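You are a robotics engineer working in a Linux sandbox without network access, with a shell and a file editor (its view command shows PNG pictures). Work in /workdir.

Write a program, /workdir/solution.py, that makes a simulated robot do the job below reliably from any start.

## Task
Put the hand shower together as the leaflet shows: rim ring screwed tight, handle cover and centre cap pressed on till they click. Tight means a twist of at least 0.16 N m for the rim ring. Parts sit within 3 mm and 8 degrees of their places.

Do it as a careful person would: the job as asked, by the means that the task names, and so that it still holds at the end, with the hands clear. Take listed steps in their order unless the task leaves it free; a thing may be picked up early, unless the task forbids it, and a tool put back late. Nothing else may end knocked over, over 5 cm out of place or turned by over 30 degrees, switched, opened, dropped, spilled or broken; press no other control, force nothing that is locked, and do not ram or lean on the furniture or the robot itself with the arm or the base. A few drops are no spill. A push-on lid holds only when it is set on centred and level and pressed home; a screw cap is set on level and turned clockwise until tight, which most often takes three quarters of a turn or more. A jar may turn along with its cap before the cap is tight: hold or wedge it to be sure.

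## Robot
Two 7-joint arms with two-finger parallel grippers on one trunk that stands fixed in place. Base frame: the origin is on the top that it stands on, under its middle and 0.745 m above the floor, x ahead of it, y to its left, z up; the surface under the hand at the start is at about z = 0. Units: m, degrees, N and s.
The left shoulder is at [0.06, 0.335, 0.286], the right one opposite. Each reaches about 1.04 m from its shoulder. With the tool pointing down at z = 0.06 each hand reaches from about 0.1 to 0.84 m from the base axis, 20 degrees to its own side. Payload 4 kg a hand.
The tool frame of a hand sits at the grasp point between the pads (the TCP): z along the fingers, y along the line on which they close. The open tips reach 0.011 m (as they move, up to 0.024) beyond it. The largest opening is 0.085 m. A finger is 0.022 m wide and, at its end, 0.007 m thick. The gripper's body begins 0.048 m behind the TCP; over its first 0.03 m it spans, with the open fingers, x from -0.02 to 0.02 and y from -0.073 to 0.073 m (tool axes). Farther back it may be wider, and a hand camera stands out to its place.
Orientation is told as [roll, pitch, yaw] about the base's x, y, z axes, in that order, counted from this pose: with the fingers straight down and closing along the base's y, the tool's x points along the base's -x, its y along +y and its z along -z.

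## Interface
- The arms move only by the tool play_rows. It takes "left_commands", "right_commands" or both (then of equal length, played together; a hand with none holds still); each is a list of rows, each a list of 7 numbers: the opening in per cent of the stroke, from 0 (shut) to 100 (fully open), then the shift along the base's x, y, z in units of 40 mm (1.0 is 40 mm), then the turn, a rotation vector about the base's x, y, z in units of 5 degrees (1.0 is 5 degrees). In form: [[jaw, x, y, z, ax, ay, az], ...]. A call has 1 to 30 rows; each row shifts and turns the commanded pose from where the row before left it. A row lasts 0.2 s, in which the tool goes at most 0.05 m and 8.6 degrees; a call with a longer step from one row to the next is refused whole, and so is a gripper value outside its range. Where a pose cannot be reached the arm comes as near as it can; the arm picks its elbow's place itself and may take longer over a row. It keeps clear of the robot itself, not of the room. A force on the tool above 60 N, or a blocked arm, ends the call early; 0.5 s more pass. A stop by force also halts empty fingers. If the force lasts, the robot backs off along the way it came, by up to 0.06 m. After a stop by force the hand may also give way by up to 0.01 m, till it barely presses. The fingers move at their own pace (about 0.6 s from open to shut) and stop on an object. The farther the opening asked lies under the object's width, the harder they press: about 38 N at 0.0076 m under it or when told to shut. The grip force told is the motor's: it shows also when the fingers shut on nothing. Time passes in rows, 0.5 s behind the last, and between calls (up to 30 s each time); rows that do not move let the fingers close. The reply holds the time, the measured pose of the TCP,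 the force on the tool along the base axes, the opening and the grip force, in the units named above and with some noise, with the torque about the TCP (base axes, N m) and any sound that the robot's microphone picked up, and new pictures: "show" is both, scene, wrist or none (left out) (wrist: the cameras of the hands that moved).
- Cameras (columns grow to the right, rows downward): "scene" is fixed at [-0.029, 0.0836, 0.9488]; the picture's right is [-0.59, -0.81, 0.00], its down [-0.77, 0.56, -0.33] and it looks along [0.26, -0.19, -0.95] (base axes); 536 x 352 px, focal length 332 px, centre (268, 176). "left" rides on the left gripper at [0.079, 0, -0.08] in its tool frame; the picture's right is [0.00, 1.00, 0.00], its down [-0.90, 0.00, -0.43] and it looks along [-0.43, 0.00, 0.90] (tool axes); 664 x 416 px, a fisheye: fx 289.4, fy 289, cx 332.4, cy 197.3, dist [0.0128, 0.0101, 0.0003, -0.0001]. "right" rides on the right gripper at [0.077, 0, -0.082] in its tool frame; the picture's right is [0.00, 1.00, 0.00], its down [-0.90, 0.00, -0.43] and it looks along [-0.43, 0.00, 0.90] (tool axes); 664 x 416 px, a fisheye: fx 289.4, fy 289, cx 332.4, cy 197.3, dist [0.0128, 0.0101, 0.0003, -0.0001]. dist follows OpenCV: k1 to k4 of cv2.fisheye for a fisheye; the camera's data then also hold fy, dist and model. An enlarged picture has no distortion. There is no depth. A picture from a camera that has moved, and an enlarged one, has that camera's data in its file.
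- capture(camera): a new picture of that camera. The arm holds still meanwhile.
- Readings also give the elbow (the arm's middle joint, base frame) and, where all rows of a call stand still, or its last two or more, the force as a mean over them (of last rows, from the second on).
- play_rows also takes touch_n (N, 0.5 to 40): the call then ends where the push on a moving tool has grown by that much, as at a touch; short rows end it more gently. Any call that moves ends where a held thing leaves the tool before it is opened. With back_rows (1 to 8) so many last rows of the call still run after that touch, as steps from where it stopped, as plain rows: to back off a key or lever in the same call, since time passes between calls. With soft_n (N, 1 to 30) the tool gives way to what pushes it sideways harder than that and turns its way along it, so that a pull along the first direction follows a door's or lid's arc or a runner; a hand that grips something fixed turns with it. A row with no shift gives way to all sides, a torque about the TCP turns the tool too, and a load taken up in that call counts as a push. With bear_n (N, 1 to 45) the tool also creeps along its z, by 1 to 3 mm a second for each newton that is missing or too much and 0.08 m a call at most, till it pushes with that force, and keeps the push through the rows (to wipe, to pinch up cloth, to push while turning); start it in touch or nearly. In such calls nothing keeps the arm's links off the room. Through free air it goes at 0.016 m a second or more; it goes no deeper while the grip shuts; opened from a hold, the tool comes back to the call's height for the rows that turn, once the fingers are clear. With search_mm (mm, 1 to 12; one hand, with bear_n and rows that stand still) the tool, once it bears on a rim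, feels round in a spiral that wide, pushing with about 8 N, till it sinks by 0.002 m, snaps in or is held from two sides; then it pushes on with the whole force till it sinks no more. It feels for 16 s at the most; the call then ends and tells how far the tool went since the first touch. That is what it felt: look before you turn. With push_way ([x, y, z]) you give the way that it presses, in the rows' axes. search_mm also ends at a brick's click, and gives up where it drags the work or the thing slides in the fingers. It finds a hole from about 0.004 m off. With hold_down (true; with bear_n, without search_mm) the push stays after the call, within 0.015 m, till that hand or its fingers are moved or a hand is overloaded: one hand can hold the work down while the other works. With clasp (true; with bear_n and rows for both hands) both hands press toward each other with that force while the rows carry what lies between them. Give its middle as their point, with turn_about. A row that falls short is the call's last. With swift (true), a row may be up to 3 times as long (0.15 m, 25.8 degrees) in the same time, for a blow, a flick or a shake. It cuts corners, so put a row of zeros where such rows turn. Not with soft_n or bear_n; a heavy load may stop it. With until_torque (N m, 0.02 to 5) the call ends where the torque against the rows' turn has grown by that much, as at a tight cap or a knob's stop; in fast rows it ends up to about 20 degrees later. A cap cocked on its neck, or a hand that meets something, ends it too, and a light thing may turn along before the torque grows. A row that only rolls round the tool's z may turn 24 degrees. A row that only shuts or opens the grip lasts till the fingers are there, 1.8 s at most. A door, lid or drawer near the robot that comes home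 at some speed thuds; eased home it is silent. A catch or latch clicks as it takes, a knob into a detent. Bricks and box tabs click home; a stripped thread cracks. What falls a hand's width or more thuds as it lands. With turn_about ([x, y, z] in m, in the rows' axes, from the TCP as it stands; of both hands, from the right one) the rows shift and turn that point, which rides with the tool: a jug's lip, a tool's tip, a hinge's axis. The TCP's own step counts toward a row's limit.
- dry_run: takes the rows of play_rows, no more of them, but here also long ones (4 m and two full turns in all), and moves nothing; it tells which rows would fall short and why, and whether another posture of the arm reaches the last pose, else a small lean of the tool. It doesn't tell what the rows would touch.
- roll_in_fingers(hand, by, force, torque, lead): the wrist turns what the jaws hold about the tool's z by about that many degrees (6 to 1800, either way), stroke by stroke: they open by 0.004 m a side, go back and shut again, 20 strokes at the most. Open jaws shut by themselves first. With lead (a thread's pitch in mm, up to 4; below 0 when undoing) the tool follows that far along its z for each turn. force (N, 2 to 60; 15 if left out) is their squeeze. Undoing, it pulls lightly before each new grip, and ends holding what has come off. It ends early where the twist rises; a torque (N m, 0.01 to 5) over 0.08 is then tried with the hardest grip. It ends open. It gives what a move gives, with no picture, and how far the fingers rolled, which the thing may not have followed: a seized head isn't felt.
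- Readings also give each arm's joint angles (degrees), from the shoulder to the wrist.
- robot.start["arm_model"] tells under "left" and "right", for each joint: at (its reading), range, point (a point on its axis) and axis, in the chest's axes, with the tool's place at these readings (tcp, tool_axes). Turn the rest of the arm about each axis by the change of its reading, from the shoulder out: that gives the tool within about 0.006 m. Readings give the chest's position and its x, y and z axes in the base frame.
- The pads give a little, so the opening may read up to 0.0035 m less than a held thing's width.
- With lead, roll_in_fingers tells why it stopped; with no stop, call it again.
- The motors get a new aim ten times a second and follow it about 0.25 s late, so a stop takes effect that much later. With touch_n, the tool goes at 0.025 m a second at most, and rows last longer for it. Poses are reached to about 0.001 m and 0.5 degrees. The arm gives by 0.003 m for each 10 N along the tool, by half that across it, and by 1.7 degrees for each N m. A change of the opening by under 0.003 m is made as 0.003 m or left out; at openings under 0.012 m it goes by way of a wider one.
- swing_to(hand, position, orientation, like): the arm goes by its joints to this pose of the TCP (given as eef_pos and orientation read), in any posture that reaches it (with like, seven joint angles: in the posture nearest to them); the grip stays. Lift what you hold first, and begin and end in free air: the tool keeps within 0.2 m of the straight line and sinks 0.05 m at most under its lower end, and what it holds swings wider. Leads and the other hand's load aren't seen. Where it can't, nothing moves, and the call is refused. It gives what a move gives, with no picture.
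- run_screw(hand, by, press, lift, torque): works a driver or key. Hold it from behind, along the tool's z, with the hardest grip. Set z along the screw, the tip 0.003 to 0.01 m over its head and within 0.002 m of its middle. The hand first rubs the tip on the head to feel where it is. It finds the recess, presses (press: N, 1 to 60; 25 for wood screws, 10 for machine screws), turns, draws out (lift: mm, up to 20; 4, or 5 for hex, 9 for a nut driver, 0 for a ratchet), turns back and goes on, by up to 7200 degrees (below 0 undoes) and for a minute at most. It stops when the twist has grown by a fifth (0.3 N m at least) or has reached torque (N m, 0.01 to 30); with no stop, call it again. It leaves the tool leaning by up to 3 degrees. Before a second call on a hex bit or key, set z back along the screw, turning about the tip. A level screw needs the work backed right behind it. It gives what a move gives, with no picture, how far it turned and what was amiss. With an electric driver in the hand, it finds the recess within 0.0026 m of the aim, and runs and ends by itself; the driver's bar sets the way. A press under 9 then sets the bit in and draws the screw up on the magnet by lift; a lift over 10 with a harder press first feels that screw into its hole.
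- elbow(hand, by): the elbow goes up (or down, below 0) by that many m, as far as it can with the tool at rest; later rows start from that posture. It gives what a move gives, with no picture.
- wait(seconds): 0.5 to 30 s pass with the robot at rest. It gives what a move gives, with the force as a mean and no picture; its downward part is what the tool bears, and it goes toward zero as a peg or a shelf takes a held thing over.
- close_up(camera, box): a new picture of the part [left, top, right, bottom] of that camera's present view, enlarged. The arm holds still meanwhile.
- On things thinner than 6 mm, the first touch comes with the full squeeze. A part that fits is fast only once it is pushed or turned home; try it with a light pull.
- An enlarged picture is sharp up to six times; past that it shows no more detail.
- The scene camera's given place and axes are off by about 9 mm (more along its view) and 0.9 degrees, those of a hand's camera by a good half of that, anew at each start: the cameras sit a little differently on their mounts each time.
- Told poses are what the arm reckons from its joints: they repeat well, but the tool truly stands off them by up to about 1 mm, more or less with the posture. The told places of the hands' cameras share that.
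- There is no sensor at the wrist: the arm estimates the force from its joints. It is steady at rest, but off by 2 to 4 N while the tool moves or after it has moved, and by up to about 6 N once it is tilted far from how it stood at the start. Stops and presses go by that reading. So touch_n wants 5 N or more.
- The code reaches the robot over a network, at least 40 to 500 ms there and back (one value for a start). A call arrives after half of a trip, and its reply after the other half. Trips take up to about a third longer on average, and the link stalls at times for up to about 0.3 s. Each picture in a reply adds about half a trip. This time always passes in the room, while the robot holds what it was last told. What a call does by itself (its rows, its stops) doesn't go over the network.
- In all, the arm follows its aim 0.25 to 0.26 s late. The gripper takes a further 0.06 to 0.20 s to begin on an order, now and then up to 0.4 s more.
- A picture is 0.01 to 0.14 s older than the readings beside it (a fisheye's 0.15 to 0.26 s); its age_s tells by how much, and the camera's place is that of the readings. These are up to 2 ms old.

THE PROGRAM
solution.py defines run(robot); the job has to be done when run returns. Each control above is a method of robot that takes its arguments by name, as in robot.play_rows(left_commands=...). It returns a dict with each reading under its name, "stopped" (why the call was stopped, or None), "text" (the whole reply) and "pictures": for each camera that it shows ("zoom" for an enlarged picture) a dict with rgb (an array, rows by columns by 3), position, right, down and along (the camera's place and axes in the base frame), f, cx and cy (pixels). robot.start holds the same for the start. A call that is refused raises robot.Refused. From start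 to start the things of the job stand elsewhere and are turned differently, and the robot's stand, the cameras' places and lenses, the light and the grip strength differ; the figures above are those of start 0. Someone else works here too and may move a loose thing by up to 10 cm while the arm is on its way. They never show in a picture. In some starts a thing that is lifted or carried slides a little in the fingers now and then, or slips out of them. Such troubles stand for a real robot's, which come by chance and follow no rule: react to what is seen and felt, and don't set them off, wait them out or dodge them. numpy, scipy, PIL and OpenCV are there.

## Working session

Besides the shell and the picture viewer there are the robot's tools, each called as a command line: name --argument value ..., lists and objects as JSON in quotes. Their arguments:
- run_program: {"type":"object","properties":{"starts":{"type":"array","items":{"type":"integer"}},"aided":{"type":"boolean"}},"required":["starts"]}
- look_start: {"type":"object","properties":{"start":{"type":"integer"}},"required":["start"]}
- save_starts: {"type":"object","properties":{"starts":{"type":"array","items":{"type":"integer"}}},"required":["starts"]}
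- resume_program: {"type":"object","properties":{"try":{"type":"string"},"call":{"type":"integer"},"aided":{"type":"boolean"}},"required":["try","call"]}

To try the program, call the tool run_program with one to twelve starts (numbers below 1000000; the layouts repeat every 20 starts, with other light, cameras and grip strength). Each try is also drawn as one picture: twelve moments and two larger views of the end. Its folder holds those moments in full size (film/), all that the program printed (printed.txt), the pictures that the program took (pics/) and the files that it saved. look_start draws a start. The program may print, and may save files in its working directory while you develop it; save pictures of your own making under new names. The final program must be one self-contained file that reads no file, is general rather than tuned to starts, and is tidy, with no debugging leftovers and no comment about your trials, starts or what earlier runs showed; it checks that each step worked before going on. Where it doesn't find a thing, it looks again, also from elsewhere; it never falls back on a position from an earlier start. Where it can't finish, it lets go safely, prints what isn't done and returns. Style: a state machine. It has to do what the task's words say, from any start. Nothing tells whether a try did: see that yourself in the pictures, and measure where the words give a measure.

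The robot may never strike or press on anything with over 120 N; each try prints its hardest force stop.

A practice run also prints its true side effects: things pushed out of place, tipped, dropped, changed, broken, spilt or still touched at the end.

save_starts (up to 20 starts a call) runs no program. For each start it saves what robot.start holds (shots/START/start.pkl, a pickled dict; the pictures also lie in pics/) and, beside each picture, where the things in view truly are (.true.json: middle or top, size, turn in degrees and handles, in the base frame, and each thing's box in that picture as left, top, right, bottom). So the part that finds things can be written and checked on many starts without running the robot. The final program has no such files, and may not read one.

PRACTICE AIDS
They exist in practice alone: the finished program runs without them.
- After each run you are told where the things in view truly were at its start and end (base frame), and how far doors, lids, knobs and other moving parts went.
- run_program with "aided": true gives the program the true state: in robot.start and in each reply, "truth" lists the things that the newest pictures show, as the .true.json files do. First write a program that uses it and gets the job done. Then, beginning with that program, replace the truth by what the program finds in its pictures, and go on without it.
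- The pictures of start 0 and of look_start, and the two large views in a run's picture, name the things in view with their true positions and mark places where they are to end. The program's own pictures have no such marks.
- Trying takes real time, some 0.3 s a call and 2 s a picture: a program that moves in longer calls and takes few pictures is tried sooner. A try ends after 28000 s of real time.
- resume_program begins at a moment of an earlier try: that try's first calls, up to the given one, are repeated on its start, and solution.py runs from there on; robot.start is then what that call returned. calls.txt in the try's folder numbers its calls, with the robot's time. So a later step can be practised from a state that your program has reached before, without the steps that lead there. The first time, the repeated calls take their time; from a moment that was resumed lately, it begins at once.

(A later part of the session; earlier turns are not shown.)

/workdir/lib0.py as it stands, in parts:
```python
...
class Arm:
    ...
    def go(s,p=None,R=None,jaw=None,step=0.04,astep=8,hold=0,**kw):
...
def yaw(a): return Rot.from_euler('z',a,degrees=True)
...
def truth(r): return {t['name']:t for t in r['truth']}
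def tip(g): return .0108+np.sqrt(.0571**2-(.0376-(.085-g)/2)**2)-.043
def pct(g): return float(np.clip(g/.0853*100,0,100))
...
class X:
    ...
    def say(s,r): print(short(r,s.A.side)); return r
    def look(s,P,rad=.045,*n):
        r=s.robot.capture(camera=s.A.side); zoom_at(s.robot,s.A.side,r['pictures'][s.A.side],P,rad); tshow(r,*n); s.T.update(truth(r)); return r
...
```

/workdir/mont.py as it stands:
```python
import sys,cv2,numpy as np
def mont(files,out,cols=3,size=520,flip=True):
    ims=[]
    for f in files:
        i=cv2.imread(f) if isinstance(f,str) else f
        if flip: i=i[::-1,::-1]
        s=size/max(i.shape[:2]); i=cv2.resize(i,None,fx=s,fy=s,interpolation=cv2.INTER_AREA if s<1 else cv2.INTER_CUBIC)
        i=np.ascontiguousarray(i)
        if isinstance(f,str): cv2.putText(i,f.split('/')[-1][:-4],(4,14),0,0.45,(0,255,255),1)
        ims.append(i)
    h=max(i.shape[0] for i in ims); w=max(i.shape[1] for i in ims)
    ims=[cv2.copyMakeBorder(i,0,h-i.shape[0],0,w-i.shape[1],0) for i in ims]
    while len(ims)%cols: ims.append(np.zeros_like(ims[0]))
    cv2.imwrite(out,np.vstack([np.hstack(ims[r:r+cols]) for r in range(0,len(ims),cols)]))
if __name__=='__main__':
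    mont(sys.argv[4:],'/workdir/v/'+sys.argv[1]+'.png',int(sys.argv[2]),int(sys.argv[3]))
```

```bash
cd /workdir; for r in 007 008; do echo == $r; grep -n -A14 "== rim seal" runs/${r}_start1/printed.txt | cut -c1-260; done; ls runs/008_start1/pics runs/007_start1/pics | grep zoom.png | tr '\n' ' '
```

```text
== 007
== 008
005_zoom.png 011_zoom.png 014_zoom.png 019_zoom.png 024_zoom.png 027_zoom.png 033_zoom.png 037_zoom.png 041_zoom.png 046_zoom.png 052_zoom.png 055_zoom.png 061_zoom.png 065_zoom.png 069_zoom.png 074_zoom.png 077_zoom.png 083_zoom.png 087_zoom.png 091_zoom.png 096_zoom.png 099_zoom.png 105_zoom.png 109_zoom.png 113_zoom.png 118_zoom.png 064_zoom.png 067_zoom.png 072_zoom.png 076_zoom.png 084_zoom.png 087_zoom.png 092_zoom.png 096_zoom.png 104_zoom.png 107_zoom.png 112_zoom.png 116_zoom.png 
```

```bash
cd /workdir; for r in 007 008; do echo == $r; tail -16 runs/${r}_start1/printed.txt | cut -c1-260; done; python3 mont.py a 4 420 runs/007_start1/pics/{105,109,113,118}_zoom.png runs/008_start1/pics/{104,107,112,116}_zoom.png
```

```text
== 007
t=87.2 p=[0.3901, -0.2186, 0.0708] o=[-0.1, 0.0, 15.5] F=[3.6, -0.3, 2.4] T=[0.13, 0.33, 0.08] gap=0.0 ff=35.6 []
    spreader plate [0.289, -0.238, 0.016] [0.045, 0.045, 0.008] 139.0 0 [0.012, 0.02]
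t=89.6 p=[0.3902, -0.2185, 0.071] o=[-0.1, -0.1, 15.5] F=[3.7, -0.3, 2.4] T=[0.13, 0.33, 0.08] gap=0.0575 ff=0.0 []
    spreader plate [0.289, -0.238, 0.016] [0.045, 0.045, 0.008] 139.0 0 [0.012, 0.02]
    shower body [0.376, -0.178, 0.033] [0.193, 0.059, 0.042] -45.0 0 [0.012, 0.054]
== nozzle plate
t=96.8 p=[0.384, -0.0745, 0.0445] o=[-0.1, -0.1, 15.5] F=[1.4, 0.1, 2.7] T=[0.11, 0.18, -0.11] gap=0.0615 ff=0.1 []
t=99.1 p=[0.384, -0.0746, 0.0445] o=[-0.1, -0.1, 15.5] F=[1.4, 0.2, 2.8] T=[0.11, 0.18, -0.1] gap=0.0 ff=34.9 []
t=100.5 p=[0.3843, -0.0747, 0.1046] o=[0.0, -0.1, 15.5] F=[1.6, 0.0, 0.9] T=[0.15, 0.15, -0.11] gap=0.0 ff=35.0 []
    nozzle plate [0.323, 0.013, 0.018] [0.045, 0.045, 0.012] -60.0 0 [0.012, 0.024]
    nozzle plate [0.323, 0.013, 0.018] [0.045, 0.045, 0.012] -60.0 0 [0.012, 0.024]
t=106.4 p=[0.39, -0.2182, 0.0715] o=[-0.1, -0.1, 15.5] F=[0.9, -1.6, 2.3] T=[0.36, -0.02, -0.14] gap=0.0 ff=35.0 []
    nozzle plate [0.323, 0.013, 0.018] [0.045, 0.045, 0.012] -60.0 0 [0.012, 0.024]
t=108.9 p=[0.39, -0.2181, 0.0716] o=[-0.1, -0.1, 15.5] F=[0.9, -1.8, 2.4] T=[0.37, -0.02, -0.15] gap=0.0573 ff=0.1 []
    nozzle plate [0.323, 0.013, 0.018] [0.045, 0.045, 0.012] -60.0 0 [0.012, 0.024]
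    shower body [0.376, -0.178, 0.033] [0.193, 0.059, 0.042] -45.0 0 [0.012, 0.054]
== 008
t=82.4 p=[0.2889, -0.2383, 0.0379] o=[0.0, -0.1, 45.0] F=[1.5, -0.3, 1.6] T=[0.11, 0.22, -0.14] gap=0.0455 ff=43.9 []
    spreader plate [0.289, -0.238, 0.078] [0.045, 0.045, 0.008] 139.0 1 [0.074, 0.083]
    spreader plate [0.329, -0.132, 0.088] [0.045, 0.045, 0.008] 139.0 1 [0.084, 0.093]
t=91.5 p=[0.3292, -0.1313, 0.0672] o=[0.1, -0.1, 45.0] F=[2.3, -0.2, 1.2] T=[0.1, 0.13, -0.04] gap=0.0455 ff=43.8 []
    spreader plate [0.329, -0.131, 0.045] [0.045, 0.045, 0.008] 139.0 1 [0.041, 0.05]
t=93.7 p=[0.3292, -0.1312, 0.0673] o=[0.0, -0.1, 45.0] F=[2.4, -0.3, 1.3] T=[0.09, 0.12, -0.05] gap=0.0573 ff=0.1 []
    spreader plate [0.328, -0.131, 0.022] [0.045, 0.045, 0.008] 135.0 0 [0.018, 0.026]
== nozzle plate
t=99.2 p=[0.3231, 0.0121, 0.0401] o=[0.2, -0.3, 0.0] F=[-1.0, 1.6, 3.5] T=[-0.17, -0.31, 0.0] gap=0.0612 ff=0.0 []
t=101.0 p=[0.323, 0.0122, 0.0403] o=[0.3, -0.3, 0.0] F=[-0.6, 1.5, 3.4] T=[-0.15, -0.29, -0.01] gap=0.0447 ff=43.5 []
    nozzle plate [0.323, 0.013, 0.078] [0.045, 0.045, 0.012] -60.0 0 [0.072, 0.084]
    nozzle plate [0.329, -0.13, 0.088] [0.045, 0.045, 0.012] -16.0 0 [0.082, 0.094]
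t=109.0 p=[0.329, -0.1317, 0.067] o=[0.1, 0.0, 45.0] F=[0.9, -1.0, 2.2] T=[0.16, 0.21, -0.03] gap=0.0447 ff=43.6 []
    nozzle plate [0.329, -0.131, 0.045] [0.045, 0.045, 0.012] -15.0 0 [0.039, 0.051]
t=111.0 p=[0.329, -0.1317, 0.0671] o=[0.1, 0.0, 45.0] F=[0.9, -0.9, 2.4] T=[0.17, 0.22, -0.01] gap=0.0568 ff=0.1 []
    nozzle plate [0.329, -0.131, 0.032] [0.045, 0.045, 0.012] -15.0 0 [0.026, 0.038]
```

View /workdir/v/a.png

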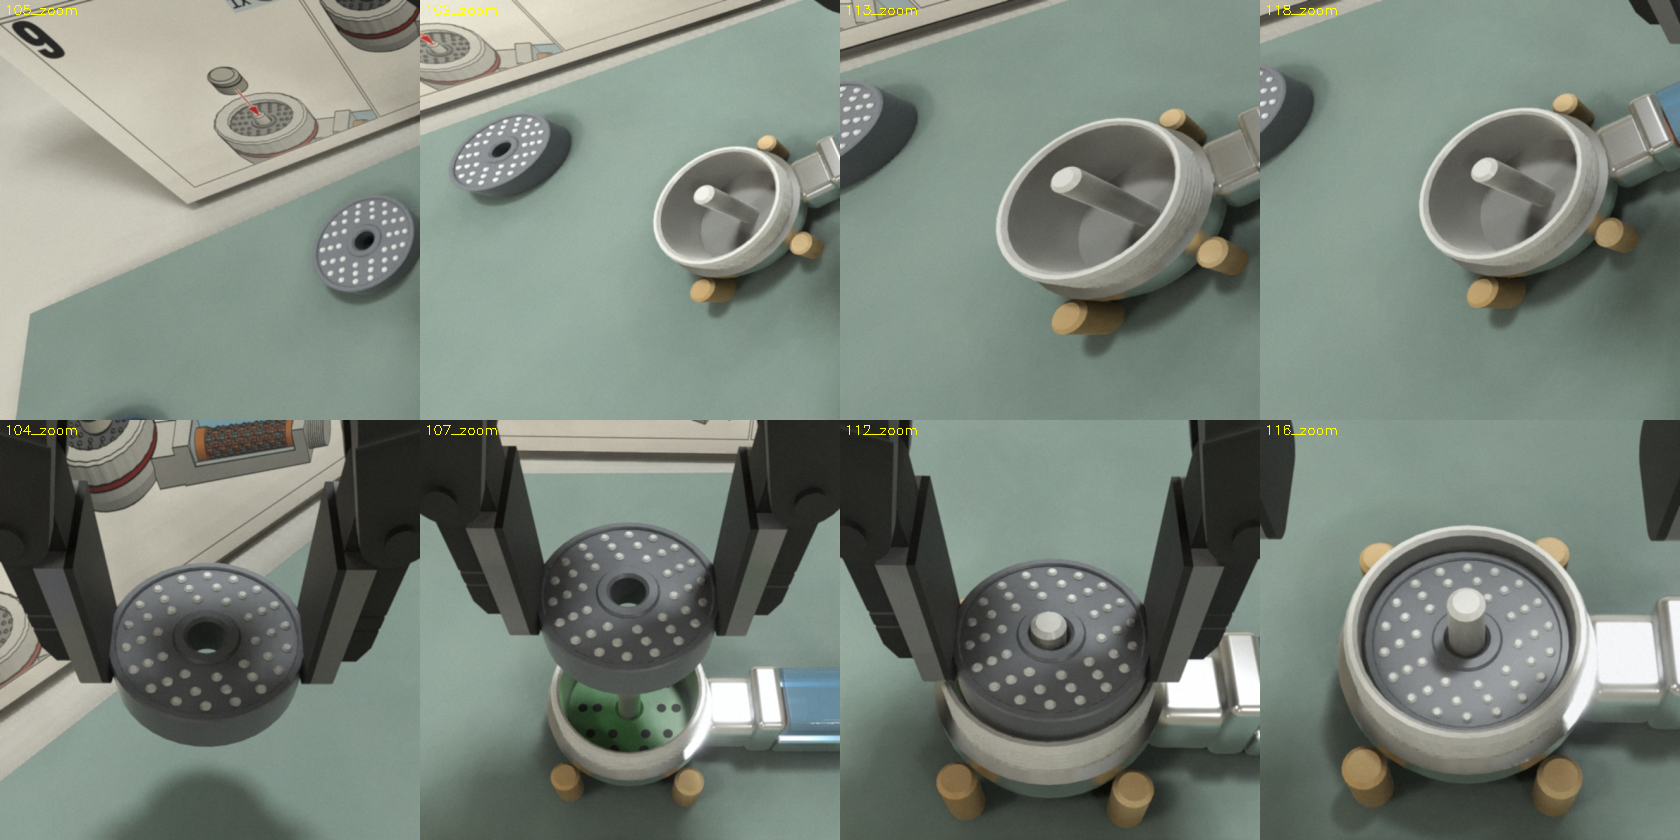

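```bash
cd /workdir; for r in 2 3 4 5; do echo == $r; tail -14 runs/013_start$r/printed.txt | cut -c1-230; ls runs/013_start$r/pics | grep zoom.png | tr '\n' ' '; done
```

```text
== 2
t=17.2 p=[0.1411, -0.0485, 0.036] o=[-0.2, 0.0, 134.8] F=[0.9, 1.2, 0.3] T=[-0.21, -0.03, -0.13] gap=0.0588 ff=3.9 []
0.0378 [0.3, 1.0, -1.0] 0.0583 2.7 stopped in row 2 (left hand): the held thing left the tool; the commanded pose is now the measured one
0.0398 [0.2, 0.9, -1.1] 0.0588 2.7 stopped in row 2 (left hand): the held thing left the tool; the commanded pose is now the measured one
0.0419 [0.5, 1.2, -1.2] 0.0571 0.0 stopped in row 2 (left hand): the held thing left the tool; the commanded pose is now the measured one
0.044 [0.1, 1.2, -1.1] 0.0571 0.1 None
t=24.6 p=[0.1409, -0.0495, 0.08] o=[-0.2, 0.0, 134.8] F=[-0.5, 1.5, -0.5] T=[-0.3, -0.2, -0.05] gap=0.0571 ff=0.0 []
    rim seal [0.143, -0.048, 0.022] [0.059, 0.059, 0.004] -45.0 4 [0.018, 0.027]
t=31.4 p=[0.1424, -0.0484, 0.036] o=[-0.4, -0.1, 134.9] F=[1.3, 2.1, 2.1] T=[-0.11, -0.18, -0.03] gap=0.06 ff=7.1 []
0.036 [1.0, 1.8, -0.7] 0.06 7.3 None
0.0362 [1.4, 1.3, -5.2] 0.06 7.6 None
0.0419 [0.2, 1.0, 0.0] 0.058 1.4 None
0.0438 [0.7, 1.1, -0.5] 0.0571 0.1 None
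t=38.7 p=[0.1405, -0.0494, 0.0804] o=[-0.2, 0.0, 134.8] F=[0.2, 0.5, -0.4] T=[-0.16, -0.04, -0.09] gap=0.0571 ff=0.1 []
    rim seal [0.141, -0.049, 0.022] [0.059, 0.059, 0.004] -45.0 0 [0.02, 0.024]
015_zoom.png 027_zoom.png == 3
(0.016, 0, 135)
swing t=10.7 p=[0.2502, 0.0, 0.3597] o=[-0.2, -0.1, 134.9] F=[-1.2, -0.1, 0.3] T=[0.09, -0.08, 0.02] gap=0.0851 ff=0.2 [] [59.2, 9.5, -0.9, 86.3, 0.3, 84.4, -15.0] [ 60.  10.   0.  86.   0.  84. -15.]
t=17.1 p=[0.1409, -0.0488, 0.0361] o=[0.2, 0.0, 134.9] F=[-0.2, -2.6, 0.4] T=[0.12, 0.0, 0.24] gap=0.0589 ff=36.9 []
0.0368 [-2.8, -1.8, -1.8] 0.0573 36.9 None
0.0431 [1.7, 1.0, 8.1] 0.0488 6.3 None
0.0462 [1.0, -0.4, 5.5] 0.0272 34.8 None
0.0464 [0.8, -1.1, 2.0] 0.0272 34.6 None
t=25.1 p=[0.1408, -0.0493, 0.0808] o=[0.1, 0.2, 135.2] F=[0.6, 0.2, -1.3] T=[-0.12, 0.05, -0.14] gap=0.0272 ff=34.7 []
    rim seal [0.137, -0.044, 0.059] [0.059, 0.059, 0.004] -23.0 0 [0.057, 0.061]
015_zoom.png == 4
(0.017, 0.055, 45)
swing t=5.8 p=[0.2503, -0.0005, 0.36] o=[0.0, 0.0, 44.8] F=[-0.3, -0.7, -0.9] T=[0.19, -0.02, 0.08] gap=0.0852 ff=0.1 [] [59.8, 9.4, -0.1, 86.3, 0.0, 84.3, 75.3] [60. 10.  0. 86.  0. 84. 75.]
t=11.6 p=[0.1768, -0.0145, 0.037] o=[0.1, 0.0, 44.8] F=[-0.7, -0.2, -1.9] T=[0.0, 0.05, 0.04] gap=0.0588 ff=13.0 []
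0.039 [-0.3, -0.2, -1.4] 0.0576 7.8 stopped in row 2 (left hand): the held thing left the tool; the commanded pose is now the measured one
0.0411 [-0.3, -0.5, -1.5] 0.0548 0.4 stopped in row 2 (left hand): the held thing left the tool; the commanded pose is now the measured one
0.0432 [0.0, -0.5, -1.6] 0.0544 0.3 None
0.0454 [0.5, -0.7, -1.3] 0.0544 0.2 None
t=17.6 p=[0.1771, -0.0144, 0.0802] o=[0.1, 0.0, 44.8] F=[-0.5, -0.4, -1.5] T=[0.04, 0.06, -0.14] gap=0.0544 ff=0.0 []
    rim seal [0.182, -0.019, 0.021] [0.059, 0.059, 0.004] -45.0 14 [0.012, 0.03]
015_zoom.png == 5
(0.019, 0.0565, 100)
swing t=8.2 p=[0.2499, 0.0001, 0.3598] o=[0.0, 0.0, 100.0] F=[0.0, -0.5, 0.6] T=[0.18, -0.03, 0.34] gap=0.0851 ff=0.0 [] [60.6, 9.3, 0.9, 86.5, -0.1, 84.2, 20.3] [60. 10.  0. 86.  0. 84. 20.]
t=14.1 p=[0.1771, -0.014, 0.0385] o=[0.0, -0.1, 100.0] F=[1.4, -0.6, 2.2] T=[-0.04, 0.3, 0.22] gap=0.0601 ff=9.2 []
0.0405 [1.1, -0.4, 1.6] 0.0587 4.7 None
0.0426 [1.2, -0.5, 0.7] 0.0564 0.0 stopped in row 2 (left hand): the held thing left the tool; the commanded pose is now the measured one
0.0445 [1.2, -0.6, 0.7] 0.0564 0.0 None
0.0466 [1.1, -0.3, 0.8] 0.0564 0.1 None
t=20.1 p=[0.1773, -0.0138, 0.0799] o=[0.0, 0.0, 100.0] F=[0.4, -0.6, 1.0] T=[0.02, 0.15, 0.1] gap=0.0564 ff=0.0 []
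    rim seal [0.183, -0.014, 0.021] [0.059, 0.059, 0.004] -49.0 14 [0.009, 0.033]
015_zoom.png 
```

```bash
cd /workdir; python3 mont.py a 3 560 runs/013_start3/pics/015_zoom.png runs/013_start2/pics/{015,027}_zoom.png; cat runs/013_start3/pics/015_left.true.json 2>/dev/null | head -5; ls runs/013_start3 runs/013_start3/pics
```

```text
runs/013_start3:
calls.txt
film
film.png
pics
printed.txt
solution.py

runs/013_start3/pics:
000_left.json
000_left.png
000_right.json
000_right.png
000_scene.json
000_scene.png
014_left.json
014_left.png
015_zoom.json
015_zoom.png
```

View /workdir/v/a.png

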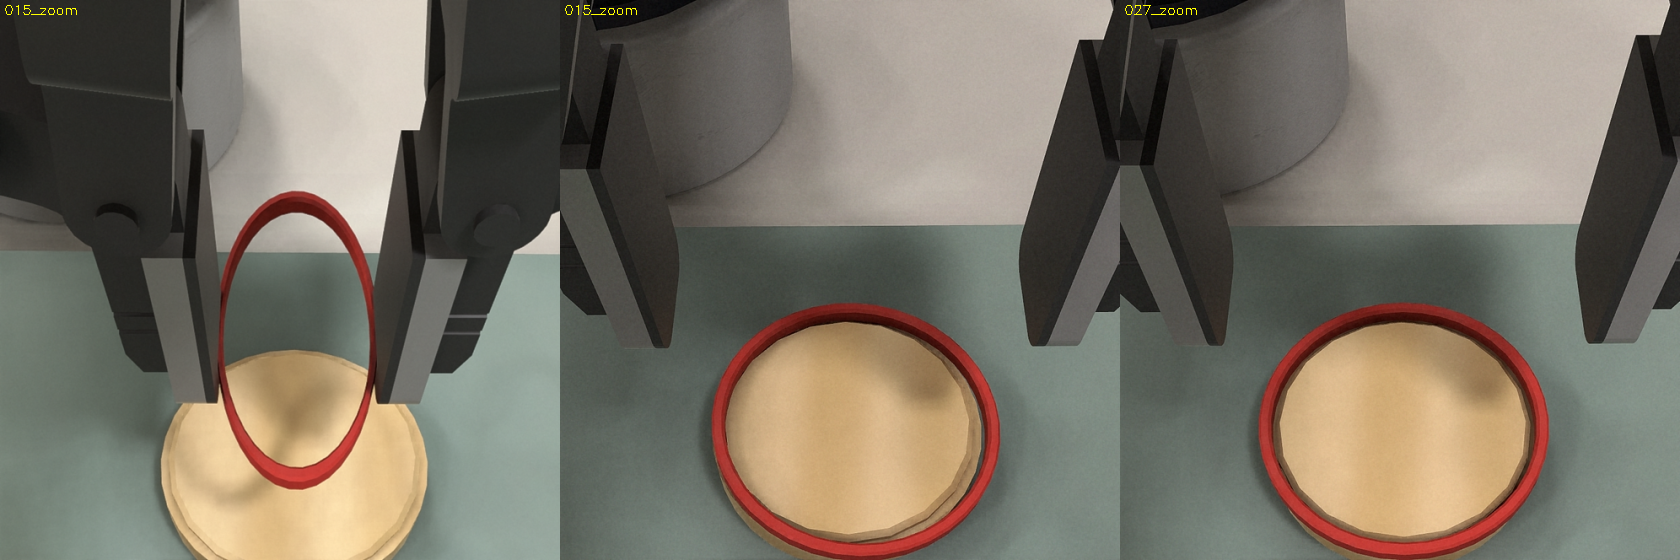

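```bash
cd /workdir; cat lib0.py > solution.py; cat >> solution.py <<'EOF'
def run(robot):
    x=X(robot); x.T.update(truth(robot.capture(camera='scene'))); x.A=A=x.L
    n='rim seal'; ya=135
    ey=np.array([-np.sin(np.radians(ya)),np.cos(np.radians(ya))])
    for push in (.002,.004,.006):
        P=np.array(x.T[n]['centre']); G=P[:2]+ey*.0271
        print('== push',push)
        A.go([*G,.055],yaw(ya),jaw=pct(.014),step=.01,hold=3)
        x.say(A.go([*G,.042],step=.001,touch_n=5)); z=A.p[2]; print('stand top',z-tip(.014))
        x.say(A.go([*G,z-push],step=.001,hold=2))
        x.say(A.go(jaw=0,hold=4)); x.look(P,.035,n)
        x.say(A.go([*G,.06],step=.003)); 
        r=x.say(A.go([*G,.07],step=.003)); x.look(P+[0,0,.015],.045,n)
        if r['left_finger_gap']>.002: break
    else: return
    x.say(A.go([*G,.11],step=.01)); x.look(P+[0,0,.065],.045,n)
    C=x.cup+ey*.0271
    x.say(A.go([*C,.11],step=.02)); x.look([*x.cup,.07],.05,n)
    x.say(A.go([*C,.08],step=.01)); x.look([*x.cup,.05],.045,n)
    x.say(A.go([*C,.066],step=.001,touch_n=5)); print('tip',A.p[2]-tip(.0045)); x.look([*x.cup,.045],.045,n)
    x.say(A.go(jaw=pct(.014),hold=3)); x.look([*x.cup,.045],.045,n)
    x.say(A.go([*C,.11],step=.01)); x.look([*x.cup,.04],.045,n)
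EOF
```

```text
(no output)
```

resume_program --try "009_start1" --call 100 --aided true

```text
start 1: the program ran to its end; ended at 165 s after 31 calls; force stops 0; side effects: none; picture: runs/015_start1/film.png
truly, at the start (base frame, m): bead cartridge middle [0.524, -0.223, 0.02], turned -129.0 degrees; swirl wheel middle [0.21, 0.067, 0.016], turned 165.0 degrees; spreader plate middle [0.289, -0.238, 0.016], turned 139.0 degrees; nozzle plate middle [0.323, 0.013, 0.018], turned -60.0 degrees; rim seal middle [0.177, -0.014, 0.022], turned -45.0 degrees; handle cover middle [0.552, -0.299, 0.019], turned -141.0 degrees; rim ring middle [0.374, -0.303, 0.019], turned 79.0 degrees; centre cap middle [0.491, -0.166, 0.018], turned 2.0 degrees; hand shower leaflet middle [0.53, 0.044, 0.133], turned -47.0 degrees; shower body middle [0.376, -0.178, 0.033], turned -45.0 degrees; hand shower board middle [0.368, -0.142, 0.015], turned -45.0 degrees
truly, at the end (base frame, m): nozzle plate middle [0.329, -0.131, 0.04], turned -61.0 degrees; rim seal middle [0.175, -0.018, 0.021], turned -52.0 degrees; handle cover middle [0.396, -0.199, 0.03], turned 135.0 degrees; rim ring middle [0.374, -0.304, 0.019], turned 79.0 degrees; centre cap middle [0.491, -0.166, 0.018], turned 3.0 degrees; hand shower board middle [0.368, -0.142, 0.015], turned -45.0 degrees; shower body middle [0.376, -0.178, 0.033], turned -45.0 degrees; hand shower leaflet middle [0.53, 0.044, 0.133], turned -47.0 degrees
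was asked; the commanded pose now l']
stand top 0.02183862952925158
t=133.3 p=[0.158, -0.0336, 0.0466] o=[-0.1, -0.2, 134.8] F=[0.2, 1.4, 4.9] T=[-0.05, 0.3, 0.2] gap=0.014 ff=0.2 []
t=135.2 p=[0.1577, -0.0342, 0.0462] o=[0.0, -0.1, 134.8] F=[0.8, 0.3, 5.4] T=[-0.03, 0.31, 0.09] gap=0.0 ff=34.2 []
    rim seal [0.176, -0.017, 0.022] [0.059, 0.059, 0.004] -52.0 7 [0.015, 0.029]
t=137.4 p=[0.1575, -0.0332, 0.0592] o=[0.0, -0.2, 134.9] F=[1.6, -0.5, -1.7] T=[0.21, 0.21, -0.22] gap=0.0 ff=33.7 []
t=138.8 p=[0.1575, -0.0333, 0.0696] o=[0.0, -0.2, 134.9] F=[0.4, 0.1, -0.8] T=[0.08, 0.18, -0.21] gap=0.0 ff=34.2 []
    rim seal [0.176, -0.017, 0.022] [0.059, 0.059, 0.004] -52.0 8 [0.014, 0.029]
== push 0.004
t=143.8 p=[0.1569, -0.036, 0.0467] o=[-0.1, -0.2, 135.4] F=[0.1, 0.6, 1.2] T=[0.08, 0.06, 0.19] gap=0.014 ff=0.0 ['stopped in row 11 (left hand): the force on the tool changed by as much as was asked; the commanded pose now l']
stand top 0.02183862952925158
t=145.8 p=[0.1568, -0.0361, 0.0467] o=[-0.1, 0.1, 135.4] F=[-0.3, 1.7, 10.2] T=[0.3, 0.13, 0.18] gap=0.014 ff=0.4 []
t=147.6 p=[0.1585, -0.0348, 0.0462] o=[-0.6, 0.0, 135.5] F=[3.7, 4.0, 9.0] T=[0.21, 0.1, -0.08] gap=0.0 ff=33.9 []
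    rim seal [0.175, -0.018, 0.021] [0.059, 0.059, 0.004] -52.0 15 [0.009, 0.034]
t=149.9 p=[0.1565, -0.036, 0.0601] o=[-0.1, 0.1, 135.4] F=[1.1, 0.5, -0.6] T=[0.02, 0.27, -0.27] gap=0.0 ff=34.3 []
t=151.3 p=[0.1565, -0.0365, 0.0701] o=[-0.1, 0.1, 135.4] F=[1.6, -0.9, -2.4] T=[0.23, 0.22, -0.07] gap=0.0 ff=33.8 []
    rim seal [0.175, -0.018, 0.021] [0.059, 0.059, 0.004] -52.0 15 [0.009, 0.034]
== push 0.006
t=156.3 p=[0.1555, -0.0372, 0.0468] o=[0.2, 0.4, 134.9] F=[-0.3, 0.7, 0.6] T=[-0.06, 0.17, 0.07] gap=0.014 ff=0.1 ['stopped in row 12 (left hand): the force on the tool changed by as much as was asked; the commanded pose now l']
stand top 0.02193862952925158
t=158.8 p=[0.1554, -0.0376, 0.0466] o=[0.0, 0.3, 134.9] F=[-0.9, 2.7, 14.1] T=[0.21, 0.17, 0.08] gap=0.014 ff=0.7 []
t=160.8 p=[0.1587, -0.035, 0.0462] o=[-0.4, 0.3, 135.0] F=[4.7, 6.5, 14.8] T=[0.16, -0.31, -0.1] gap=0.0 ff=33.8 []
    rim seal [0.175, -0.018, 0.021] [0.059, 0.059, 0.004] -52.0 15 [0.009, 0.034]
t=163.3 p=[0.1556, -0.0372, 0.0591] o=[0.2, 0.5, 134.9] F=[1.4, 1.3, -1.0] T=[-0.03, 0.09, -0.37] gap=0.0 ff=33.7 []
t=164.7 p=[0.1558, -0.0377, 0.069] o=[0.2, 0.5, 134.9] F=[2.0, 0.7, -0.7] T=[0.16, 0.36, -0.23] gap=0.0 ff=34.1 []
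    rim seal [0.175, -0.018, 0.021] [0.059, 0.059, 0.004] -52.0 15 [0.009, 0.034]
```

```bash
cd /workdir; python3 mont.py a 3 560 $(ls runs/015_start1/pics/*_zoom.png)
```

```text
(no output)
```

View /workdir/v/a.png

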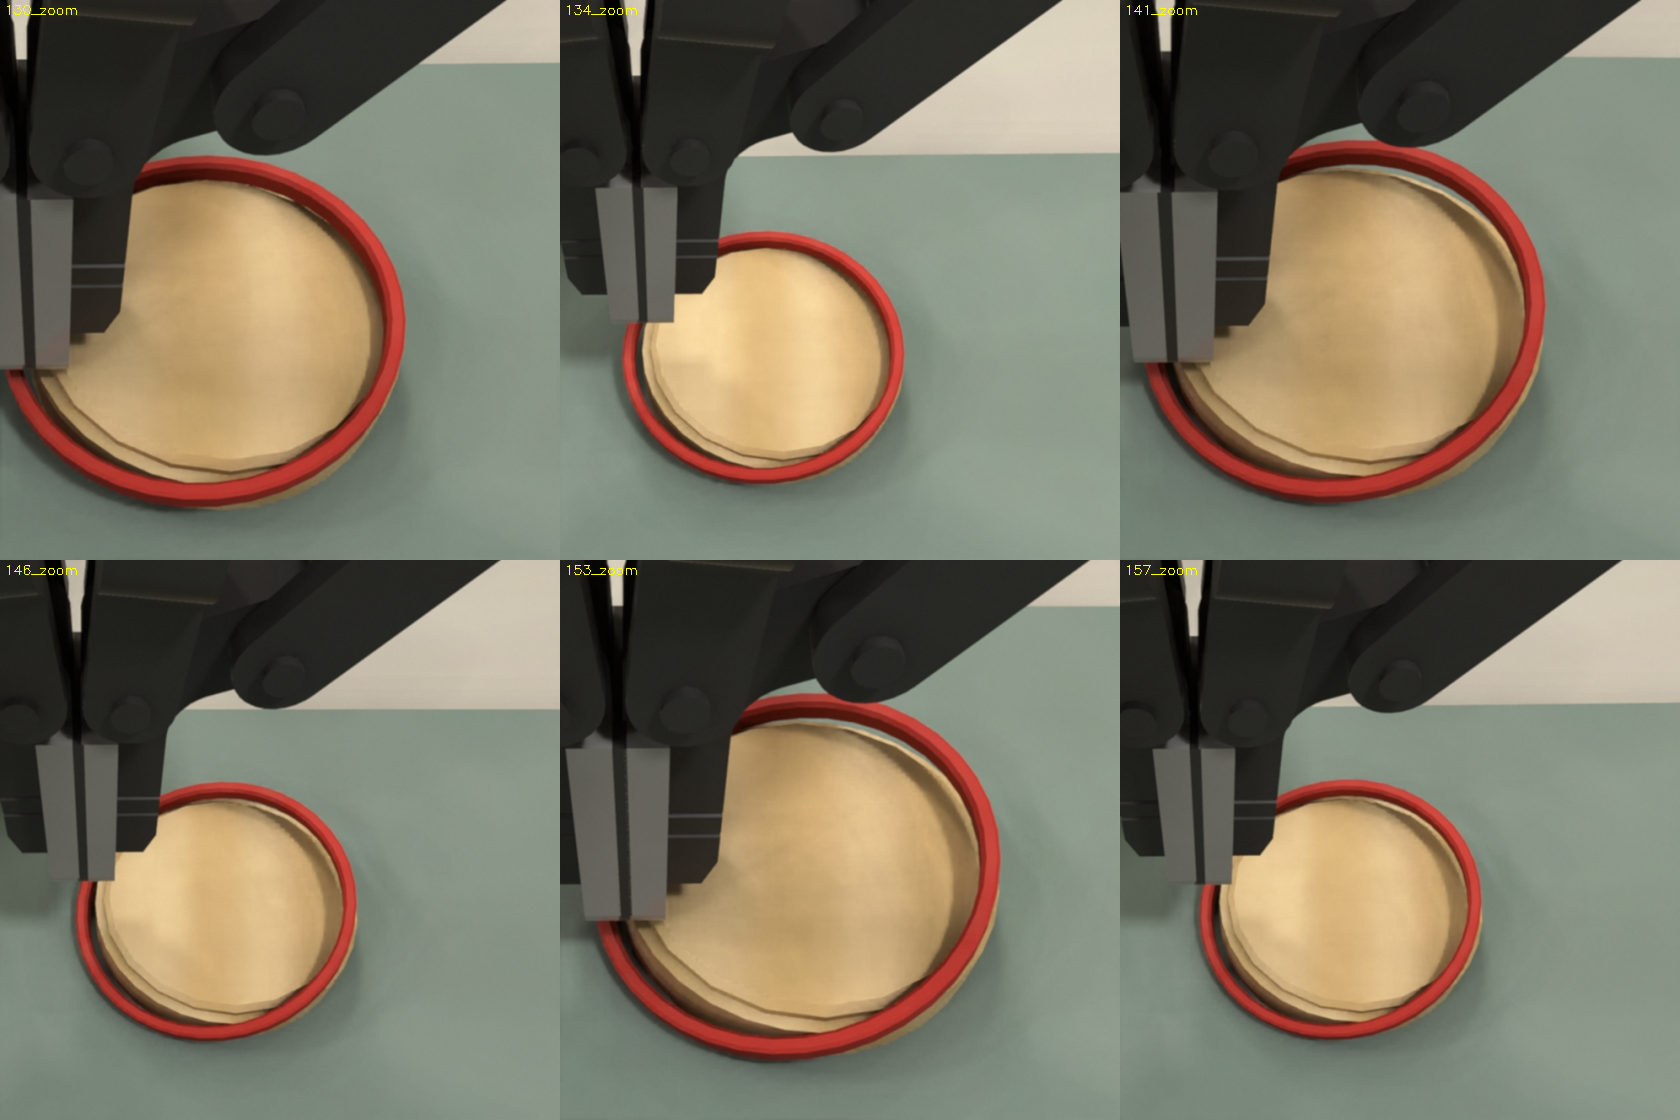

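```bash
cd /workdir; cat lib0.py > solution.py; cat >> solution.py <<'EOF'
def run(robot):
    x=X(robot); x.T.update(truth(robot.capture(camera='scene'))); x.A=A=x.L
    n='rim seal'; ya=135
    P=np.array(x.T[n]['centre']); G=P[:2]
    A.go([*G,.055],yaw(ya),jaw=pct(.068),step=.01,hold=3)
    x.say(A.go([*G,.0185+tip(.0587)],step=.004,hold=1))
    x.say(A.go(jaw=0,hold=4))
    x.say(A.go([*G,.065],step=.03,hold=2)); x.look(P+[0,0,.02],.045,n)
    r=x.say(A.go([*G,.11],step=.02)); r=x.look(P+[0,0,.065],.045,n)
    off=np.array(x.T[n]['centre'])-A.p; print('offset',off)
    C=x.cup-off[:2]
    x.say(A.go([*C,.11],step=.02)); x.look([*x.cup,.07],.05,n)
    x.say(A.go([*C,.08],step=.01)); 
    x.say(A.go([*C,.066],step=.001,touch_n=5)); zt=A.p[2]-tip(.027); print('tip',zt); x.look([*x.cup,.045],.045,n)
    for g in (.033,.040,.046,.050,.054,.058,.062):
        x.say(A.go([*C,zt+.0005+tip(g)],jaw=pct(g),hold=2)); x.look([*x.cup,.045],.045,n)
    x.say(A.go([*C,.11],step=.01)); x.look([*x.cup,.04],.045,n)
EOF
```

```text
(no output)
```

resume_program --try "009_start1" --call 100 --aided true

```text
start 1: the program ran to its end; ended at 159 s after 41 calls; force stops 0; side effects: none; picture: runs/016_start1/film.png
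truly, at the start (base frame, m): bead cartridge middle [0.524, -0.223, 0.02], turned -129.0 degrees; swirl wheel middle [0.21, 0.067, 0.016], turned 165.0 degrees; spreader plate middle [0.289, -0.238, 0.016], turned 139.0 degrees; nozzle plate middle [0.323, 0.013, 0.018], turned -60.0 degrees; rim seal middle [0.177, -0.014, 0.022], turned -45.0 degrees; handle cover middle [0.552, -0.299, 0.019], turned -141.0 degrees; rim ring middle [0.374, -0.303, 0.019], turned 79.0 degrees; centre cap middle [0.491, -0.166, 0.018], turned 2.0 degrees; hand shower leaflet middle [0.53, 0.044, 0.133], turned -47.0 degrees; shower body middle [0.376, -0.178, 0.033], turned -45.0 degrees; hand shower board middle [0.368, -0.142, 0.015], turned -45.0 degrees
truly, at the end (base frame, m): spreader plate middle [0.328, -0.131, 0.03], turned 135.0 degrees; nozzle plate middle [0.329, -0.13, 0.04], turned -60.0 degrees; rim seal middle [0.328, -0.131, 0.034], turned -35.0 degrees; handle cover middle [0.396, -0.199, 0.03], turned 135.0 degrees; rim ring middle [0.374, -0.303, 0.019], turned 79.0 degrees; centre cap middle [0.491, -0.166, 0.018], turned 2.0 degrees; shower body middle [0.376, -0.178, 0.033], turned -45.0 degrees; hand shower board middle [0.368, -0.141, 0.015], turned -45.0 degrees; hand shower leaflet middle [0.53, 0.044, 0.133], turned -47.0 degrees
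 134.9] F=[0.8, 0.3, -0.3] T=[0.06, 0.09, 0.08] gap=0.0272 ff=42.7 []
    rim seal [0.176, -0.014, 0.046] [0.059, 0.059, 0.004] -45.0 2 [0.043, 0.049]
t=135.9 p=[0.1766, -0.0146, 0.1098] o=[0.0, 0.1, 134.9] F=[0.6, 0.6, -1.2] T=[-0.06, 0.11, -0.24] gap=0.0272 ff=42.8 []
    rim seal [0.176, -0.015, 0.092] [0.059, 0.059, 0.004] -45.0 2 [0.088, 0.095]
offset [-0.001 -0.001 -0.018]
t=138.9 p=[0.3303, -0.1304, 0.1095] o=[-0.1, -0.1, 134.9] F=[0.7, 0.4, 0.1] T=[0.06, 0.07, -0.08] gap=0.0272 ff=42.9 []
    rim seal [0.329, -0.13, 0.091] [0.059, 0.059, 0.004] -45.0 2 [0.088, 0.094]
t=140.6 p=[0.3294, -0.13, 0.0791] o=[-0.1, 0.0, 134.9] F=[0.4, 0.9, -0.2] T=[-0.23, 0.07, -0.15] gap=0.0272 ff=42.6 []
t=144.0 p=[0.3302, -0.1305, 0.0669] o=[0.1, 0.0, 134.9] F=[0.3, 1.8, 2.9] T=[-0.25, 0.05, -0.02] gap=0.05 ff=44.0 []
tip 0.04175135076903966
    rim seal [0.329, -0.13, 0.052] [0.059, 0.059, 0.004] -45.0 0 [0.05, 0.054]
t=145.8 p=[0.3304, -0.1304, 0.0668] o=[0.0, 0.0, 134.9] F=[0.4, 1.6, 2.9] T=[-0.22, 0.02, 0.0] gap=0.0508 ff=44.0 []
    rim seal [0.33, -0.13, 0.052] [0.059, 0.059, 0.004] -45.0 0 [0.049, 0.054]
t=147.4 p=[0.3306, -0.1306, 0.0666] o=[0.1, 0.0, 134.9] F=[0.2, 2.0, 3.8] T=[-0.24, 0.05, -0.01] gap=0.0512 ff=43.8 []
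    rim seal [0.33, -0.131, 0.052] [0.059, 0.059, 0.004] -45.0 1 [0.049, 0.054]
t=149.1 p=[0.3302, -0.1304, 0.0636] o=[0.1, 0.0, 134.9] F=[0.8, 1.2, 0.3] T=[-0.14, 0.2, 0.04] gap=0.0535 ff=29.1 []
    rim seal [0.332, -0.128, 0.05] [0.059, 0.059, 0.004] -45.0 1 [0.047, 0.053]
t=151.3 p=[0.3301, -0.1304, 0.0627] o=[0.1, 0.0, 134.9] F=[1.4, 0.2, 1.3] T=[0.02, 0.33, 0.09] gap=0.0587 ff=43.3 []
    rim seal [0.33, -0.13, 0.051] [0.059, 0.059, 0.004] -45.0 1 [0.049, 0.053]
t=152.9 p=[0.3301, -0.1304, 0.0627] o=[0.1, 0.0, 134.9] F=[1.5, 0.5, 1.3] T=[-0.03, 0.34, 0.09] gap=0.0587 ff=22.8 []
    rim seal [0.33, -0.13, 0.051] [0.059, 0.059, 0.004] -45.0 1 [0.049, 0.053]
t=155.1 p=[0.3303, -0.1305, 0.0616] o=[0.1, 0.0, 134.9] F=[0.5, -0.6, 1.0] T=[0.06, 0.11, 0.06] gap=0.058 ff=0.0 []
    rim seal [0.328, -0.131, 0.034] [0.059, 0.059, 0.004] -35.0 0 [0.032, 0.036]
t=156.7 p=[0.3302, -0.1306, 0.0606] o=[0.1, 0.0, 134.9] F=[1.2, 1.0, 0.4] T=[-0.33, 0.24, 0.08] gap=0.062 ff=0.2 []
    rim seal [0.328, -0.131, 0.034] [0.059, 0.059, 0.004] -35.0 0 [0.032, 0.036]
t=158.8 p=[0.3305, -0.1305, 0.1095] o=[0.1, 0.1, 134.9] F=[0.0, 0.4, -0.4] T=[-0.04, -0.02, -0.28] gap=0.062 ff=0.1 []
    rim seal [0.328, -0.131, 0.034] [0.059, 0.059, 0.004] -35.0 0 [0.032, 0.036]
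```

```bash
cd /workdir; cat runs/016_start1/printed.txt | cut -c1-200; python3 mont.py a 4 420 $(ls runs/016_start1/pics/*_zoom.png)
```

```text
t=130.6 p=[0.1776, -0.0139, 0.0374] o=[0.1, -0.2, 134.8] F=[0.0, 0.5, 0.6] T=[-0.22, 0.07, 0.21] gap=0.068 ff=0.1 []
t=132.4 p=[0.1776, -0.0139, 0.0375] o=[0.1, -0.2, 134.9] F=[0.9, 0.6, -0.2] T=[-0.03, 0.1, 0.04] gap=0.0587 ff=43.4 []
t=134.2 p=[0.1768, -0.0144, 0.0642] o=[-0.1, 0.0, 134.9] F=[0.8, 0.3, -0.3] T=[0.06, 0.09, 0.08] gap=0.0272 ff=42.7 []
    rim seal [0.176, -0.014, 0.046] [0.059, 0.059, 0.004] -45.0 2 [0.043, 0.049]
t=135.9 p=[0.1766, -0.0146, 0.1098] o=[0.0, 0.1, 134.9] F=[0.6, 0.6, -1.2] T=[-0.06, 0.11, -0.24] gap=0.0272 ff=42.8 []
    rim seal [0.176, -0.015, 0.092] [0.059, 0.059, 0.004] -45.0 2 [0.088, 0.095]
offset [-0.001 -0.001 -0.018]
t=138.9 p=[0.3303, -0.1304, 0.1095] o=[-0.1, -0.1, 134.9] F=[0.7, 0.4, 0.1] T=[0.06, 0.07, -0.08] gap=0.0272 ff=42.9 []
    rim seal [0.329, -0.13, 0.091] [0.059, 0.059, 0.004] -45.0 2 [0.088, 0.094]
t=140.6 p=[0.3294, -0.13, 0.0791] o=[-0.1, 0.0, 134.9] F=[0.4, 0.9, -0.2] T=[-0.23, 0.07, -0.15] gap=0.0272 ff=42.6 []
t=144.0 p=[0.3302, -0.1305, 0.0669] o=[0.1, 0.0, 134.9] F=[0.3, 1.8, 2.9] T=[-0.25, 0.05, -0.02] gap=0.05 ff=44.0 []
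tip 0.04175135076903966
    rim seal [0.329, -0.13, 0.052] [0.059, 0.059, 0.004] -45.0 0 [0.05, 0.054]
t=145.8 p=[0.3304, -0.1304, 0.0668] o=[0.0, 0.0, 134.9] F=[0.4, 1.6, 2.9] T=[-0.22, 0.02, 0.0] gap=0.0508 ff=44.0 []
    rim seal [0.33, -0.13, 0.052] [0.059, 0.059, 0.004] -45.0 0 [0.049, 0.054]
t=147.4 p=[0.3306, -0.1306, 0.0666] o=[0.1, 0.0, 134.9] F=[0.2, 2.0, 3.8] T=[-0.24, 0.05, -0.01] gap=0.0512 ff=43.8 []
    rim seal [0.33, -0.131, 0.052] [0.059, 0.059, 0.004] -45.0 1 [0.049, 0.054]
t=149.1 p=[0.3302, -0.1304, 0.0636] o=[0.1, 0.0, 134.9] F=[0.8, 1.2, 0.3] T=[-0.14, 0.2, 0.04] gap=0.0535 ff=29.1 []
    rim seal [0.332, -0.128, 0.05] [0.059, 0.059, 0.004] -45.0 1 [0.047, 0.053]
t=151.3 p=[0.3301, -0.1304, 0.0627] o=[0.1, 0.0, 134.9] F=[1.4, 0.2, 1.3] T=[0.02, 0.33, 0.09] gap=0.0587 ff=43.3 []
    rim seal [0.33, -0.13, 0.051] [0.059, 0.059, 0.004] -45.0 1 [0.049, 0.053]
t=152.9 p=[0.3301, -0.1304, 0.0627] o=[0.1, 0.0, 134.9] F=[1.5, 0.5, 1.3] T=[-0.03, 0.34, 0.09] gap=0.0587 ff=22.8 []
    rim seal [0.33, -0.13, 0.051] [0.059, 0.059, 0.004] -45.0 1 [0.049, 0.053]
t=155.1 p=[0.3303, -0.1305, 0.0616] o=[0.1, 0.0, 134.9] F=[0.5, -0.6, 1.0] T=[0.06, 0.11, 0.06] gap=0.058 ff=0.0 []
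    rim seal [0.328, -0.131, 0.034] [0.059, 0.059, 0.004] -35.0 0 [0.032, 0.036]
t=156.7 p=[0.3302, -0.1306, 0.0606] o=[0.1, 0.0, 134.9] F=[1.2, 1.0, 0.4] T=[-0.33, 0.24, 0.08] gap=0.062 ff=0.2 []
    rim seal [0.328, -0.131, 0.034] [0.059, 0.059, 0.004] -35.0 0 [0.032, 0.036]
t=158.8 p=[0.3305, -0.1305, 0.1095] o=[0.1, 0.1, 134.9] F=[0.0, 0.4, -0.4] T=[-0.04, -0.02, -0.28] gap=0.062 ff=0.1 []
    rim seal [0.328, -0.131, 0.034] [0.059, 0.059, 0.004] -35.0 0 [0.032, 0.036]
```

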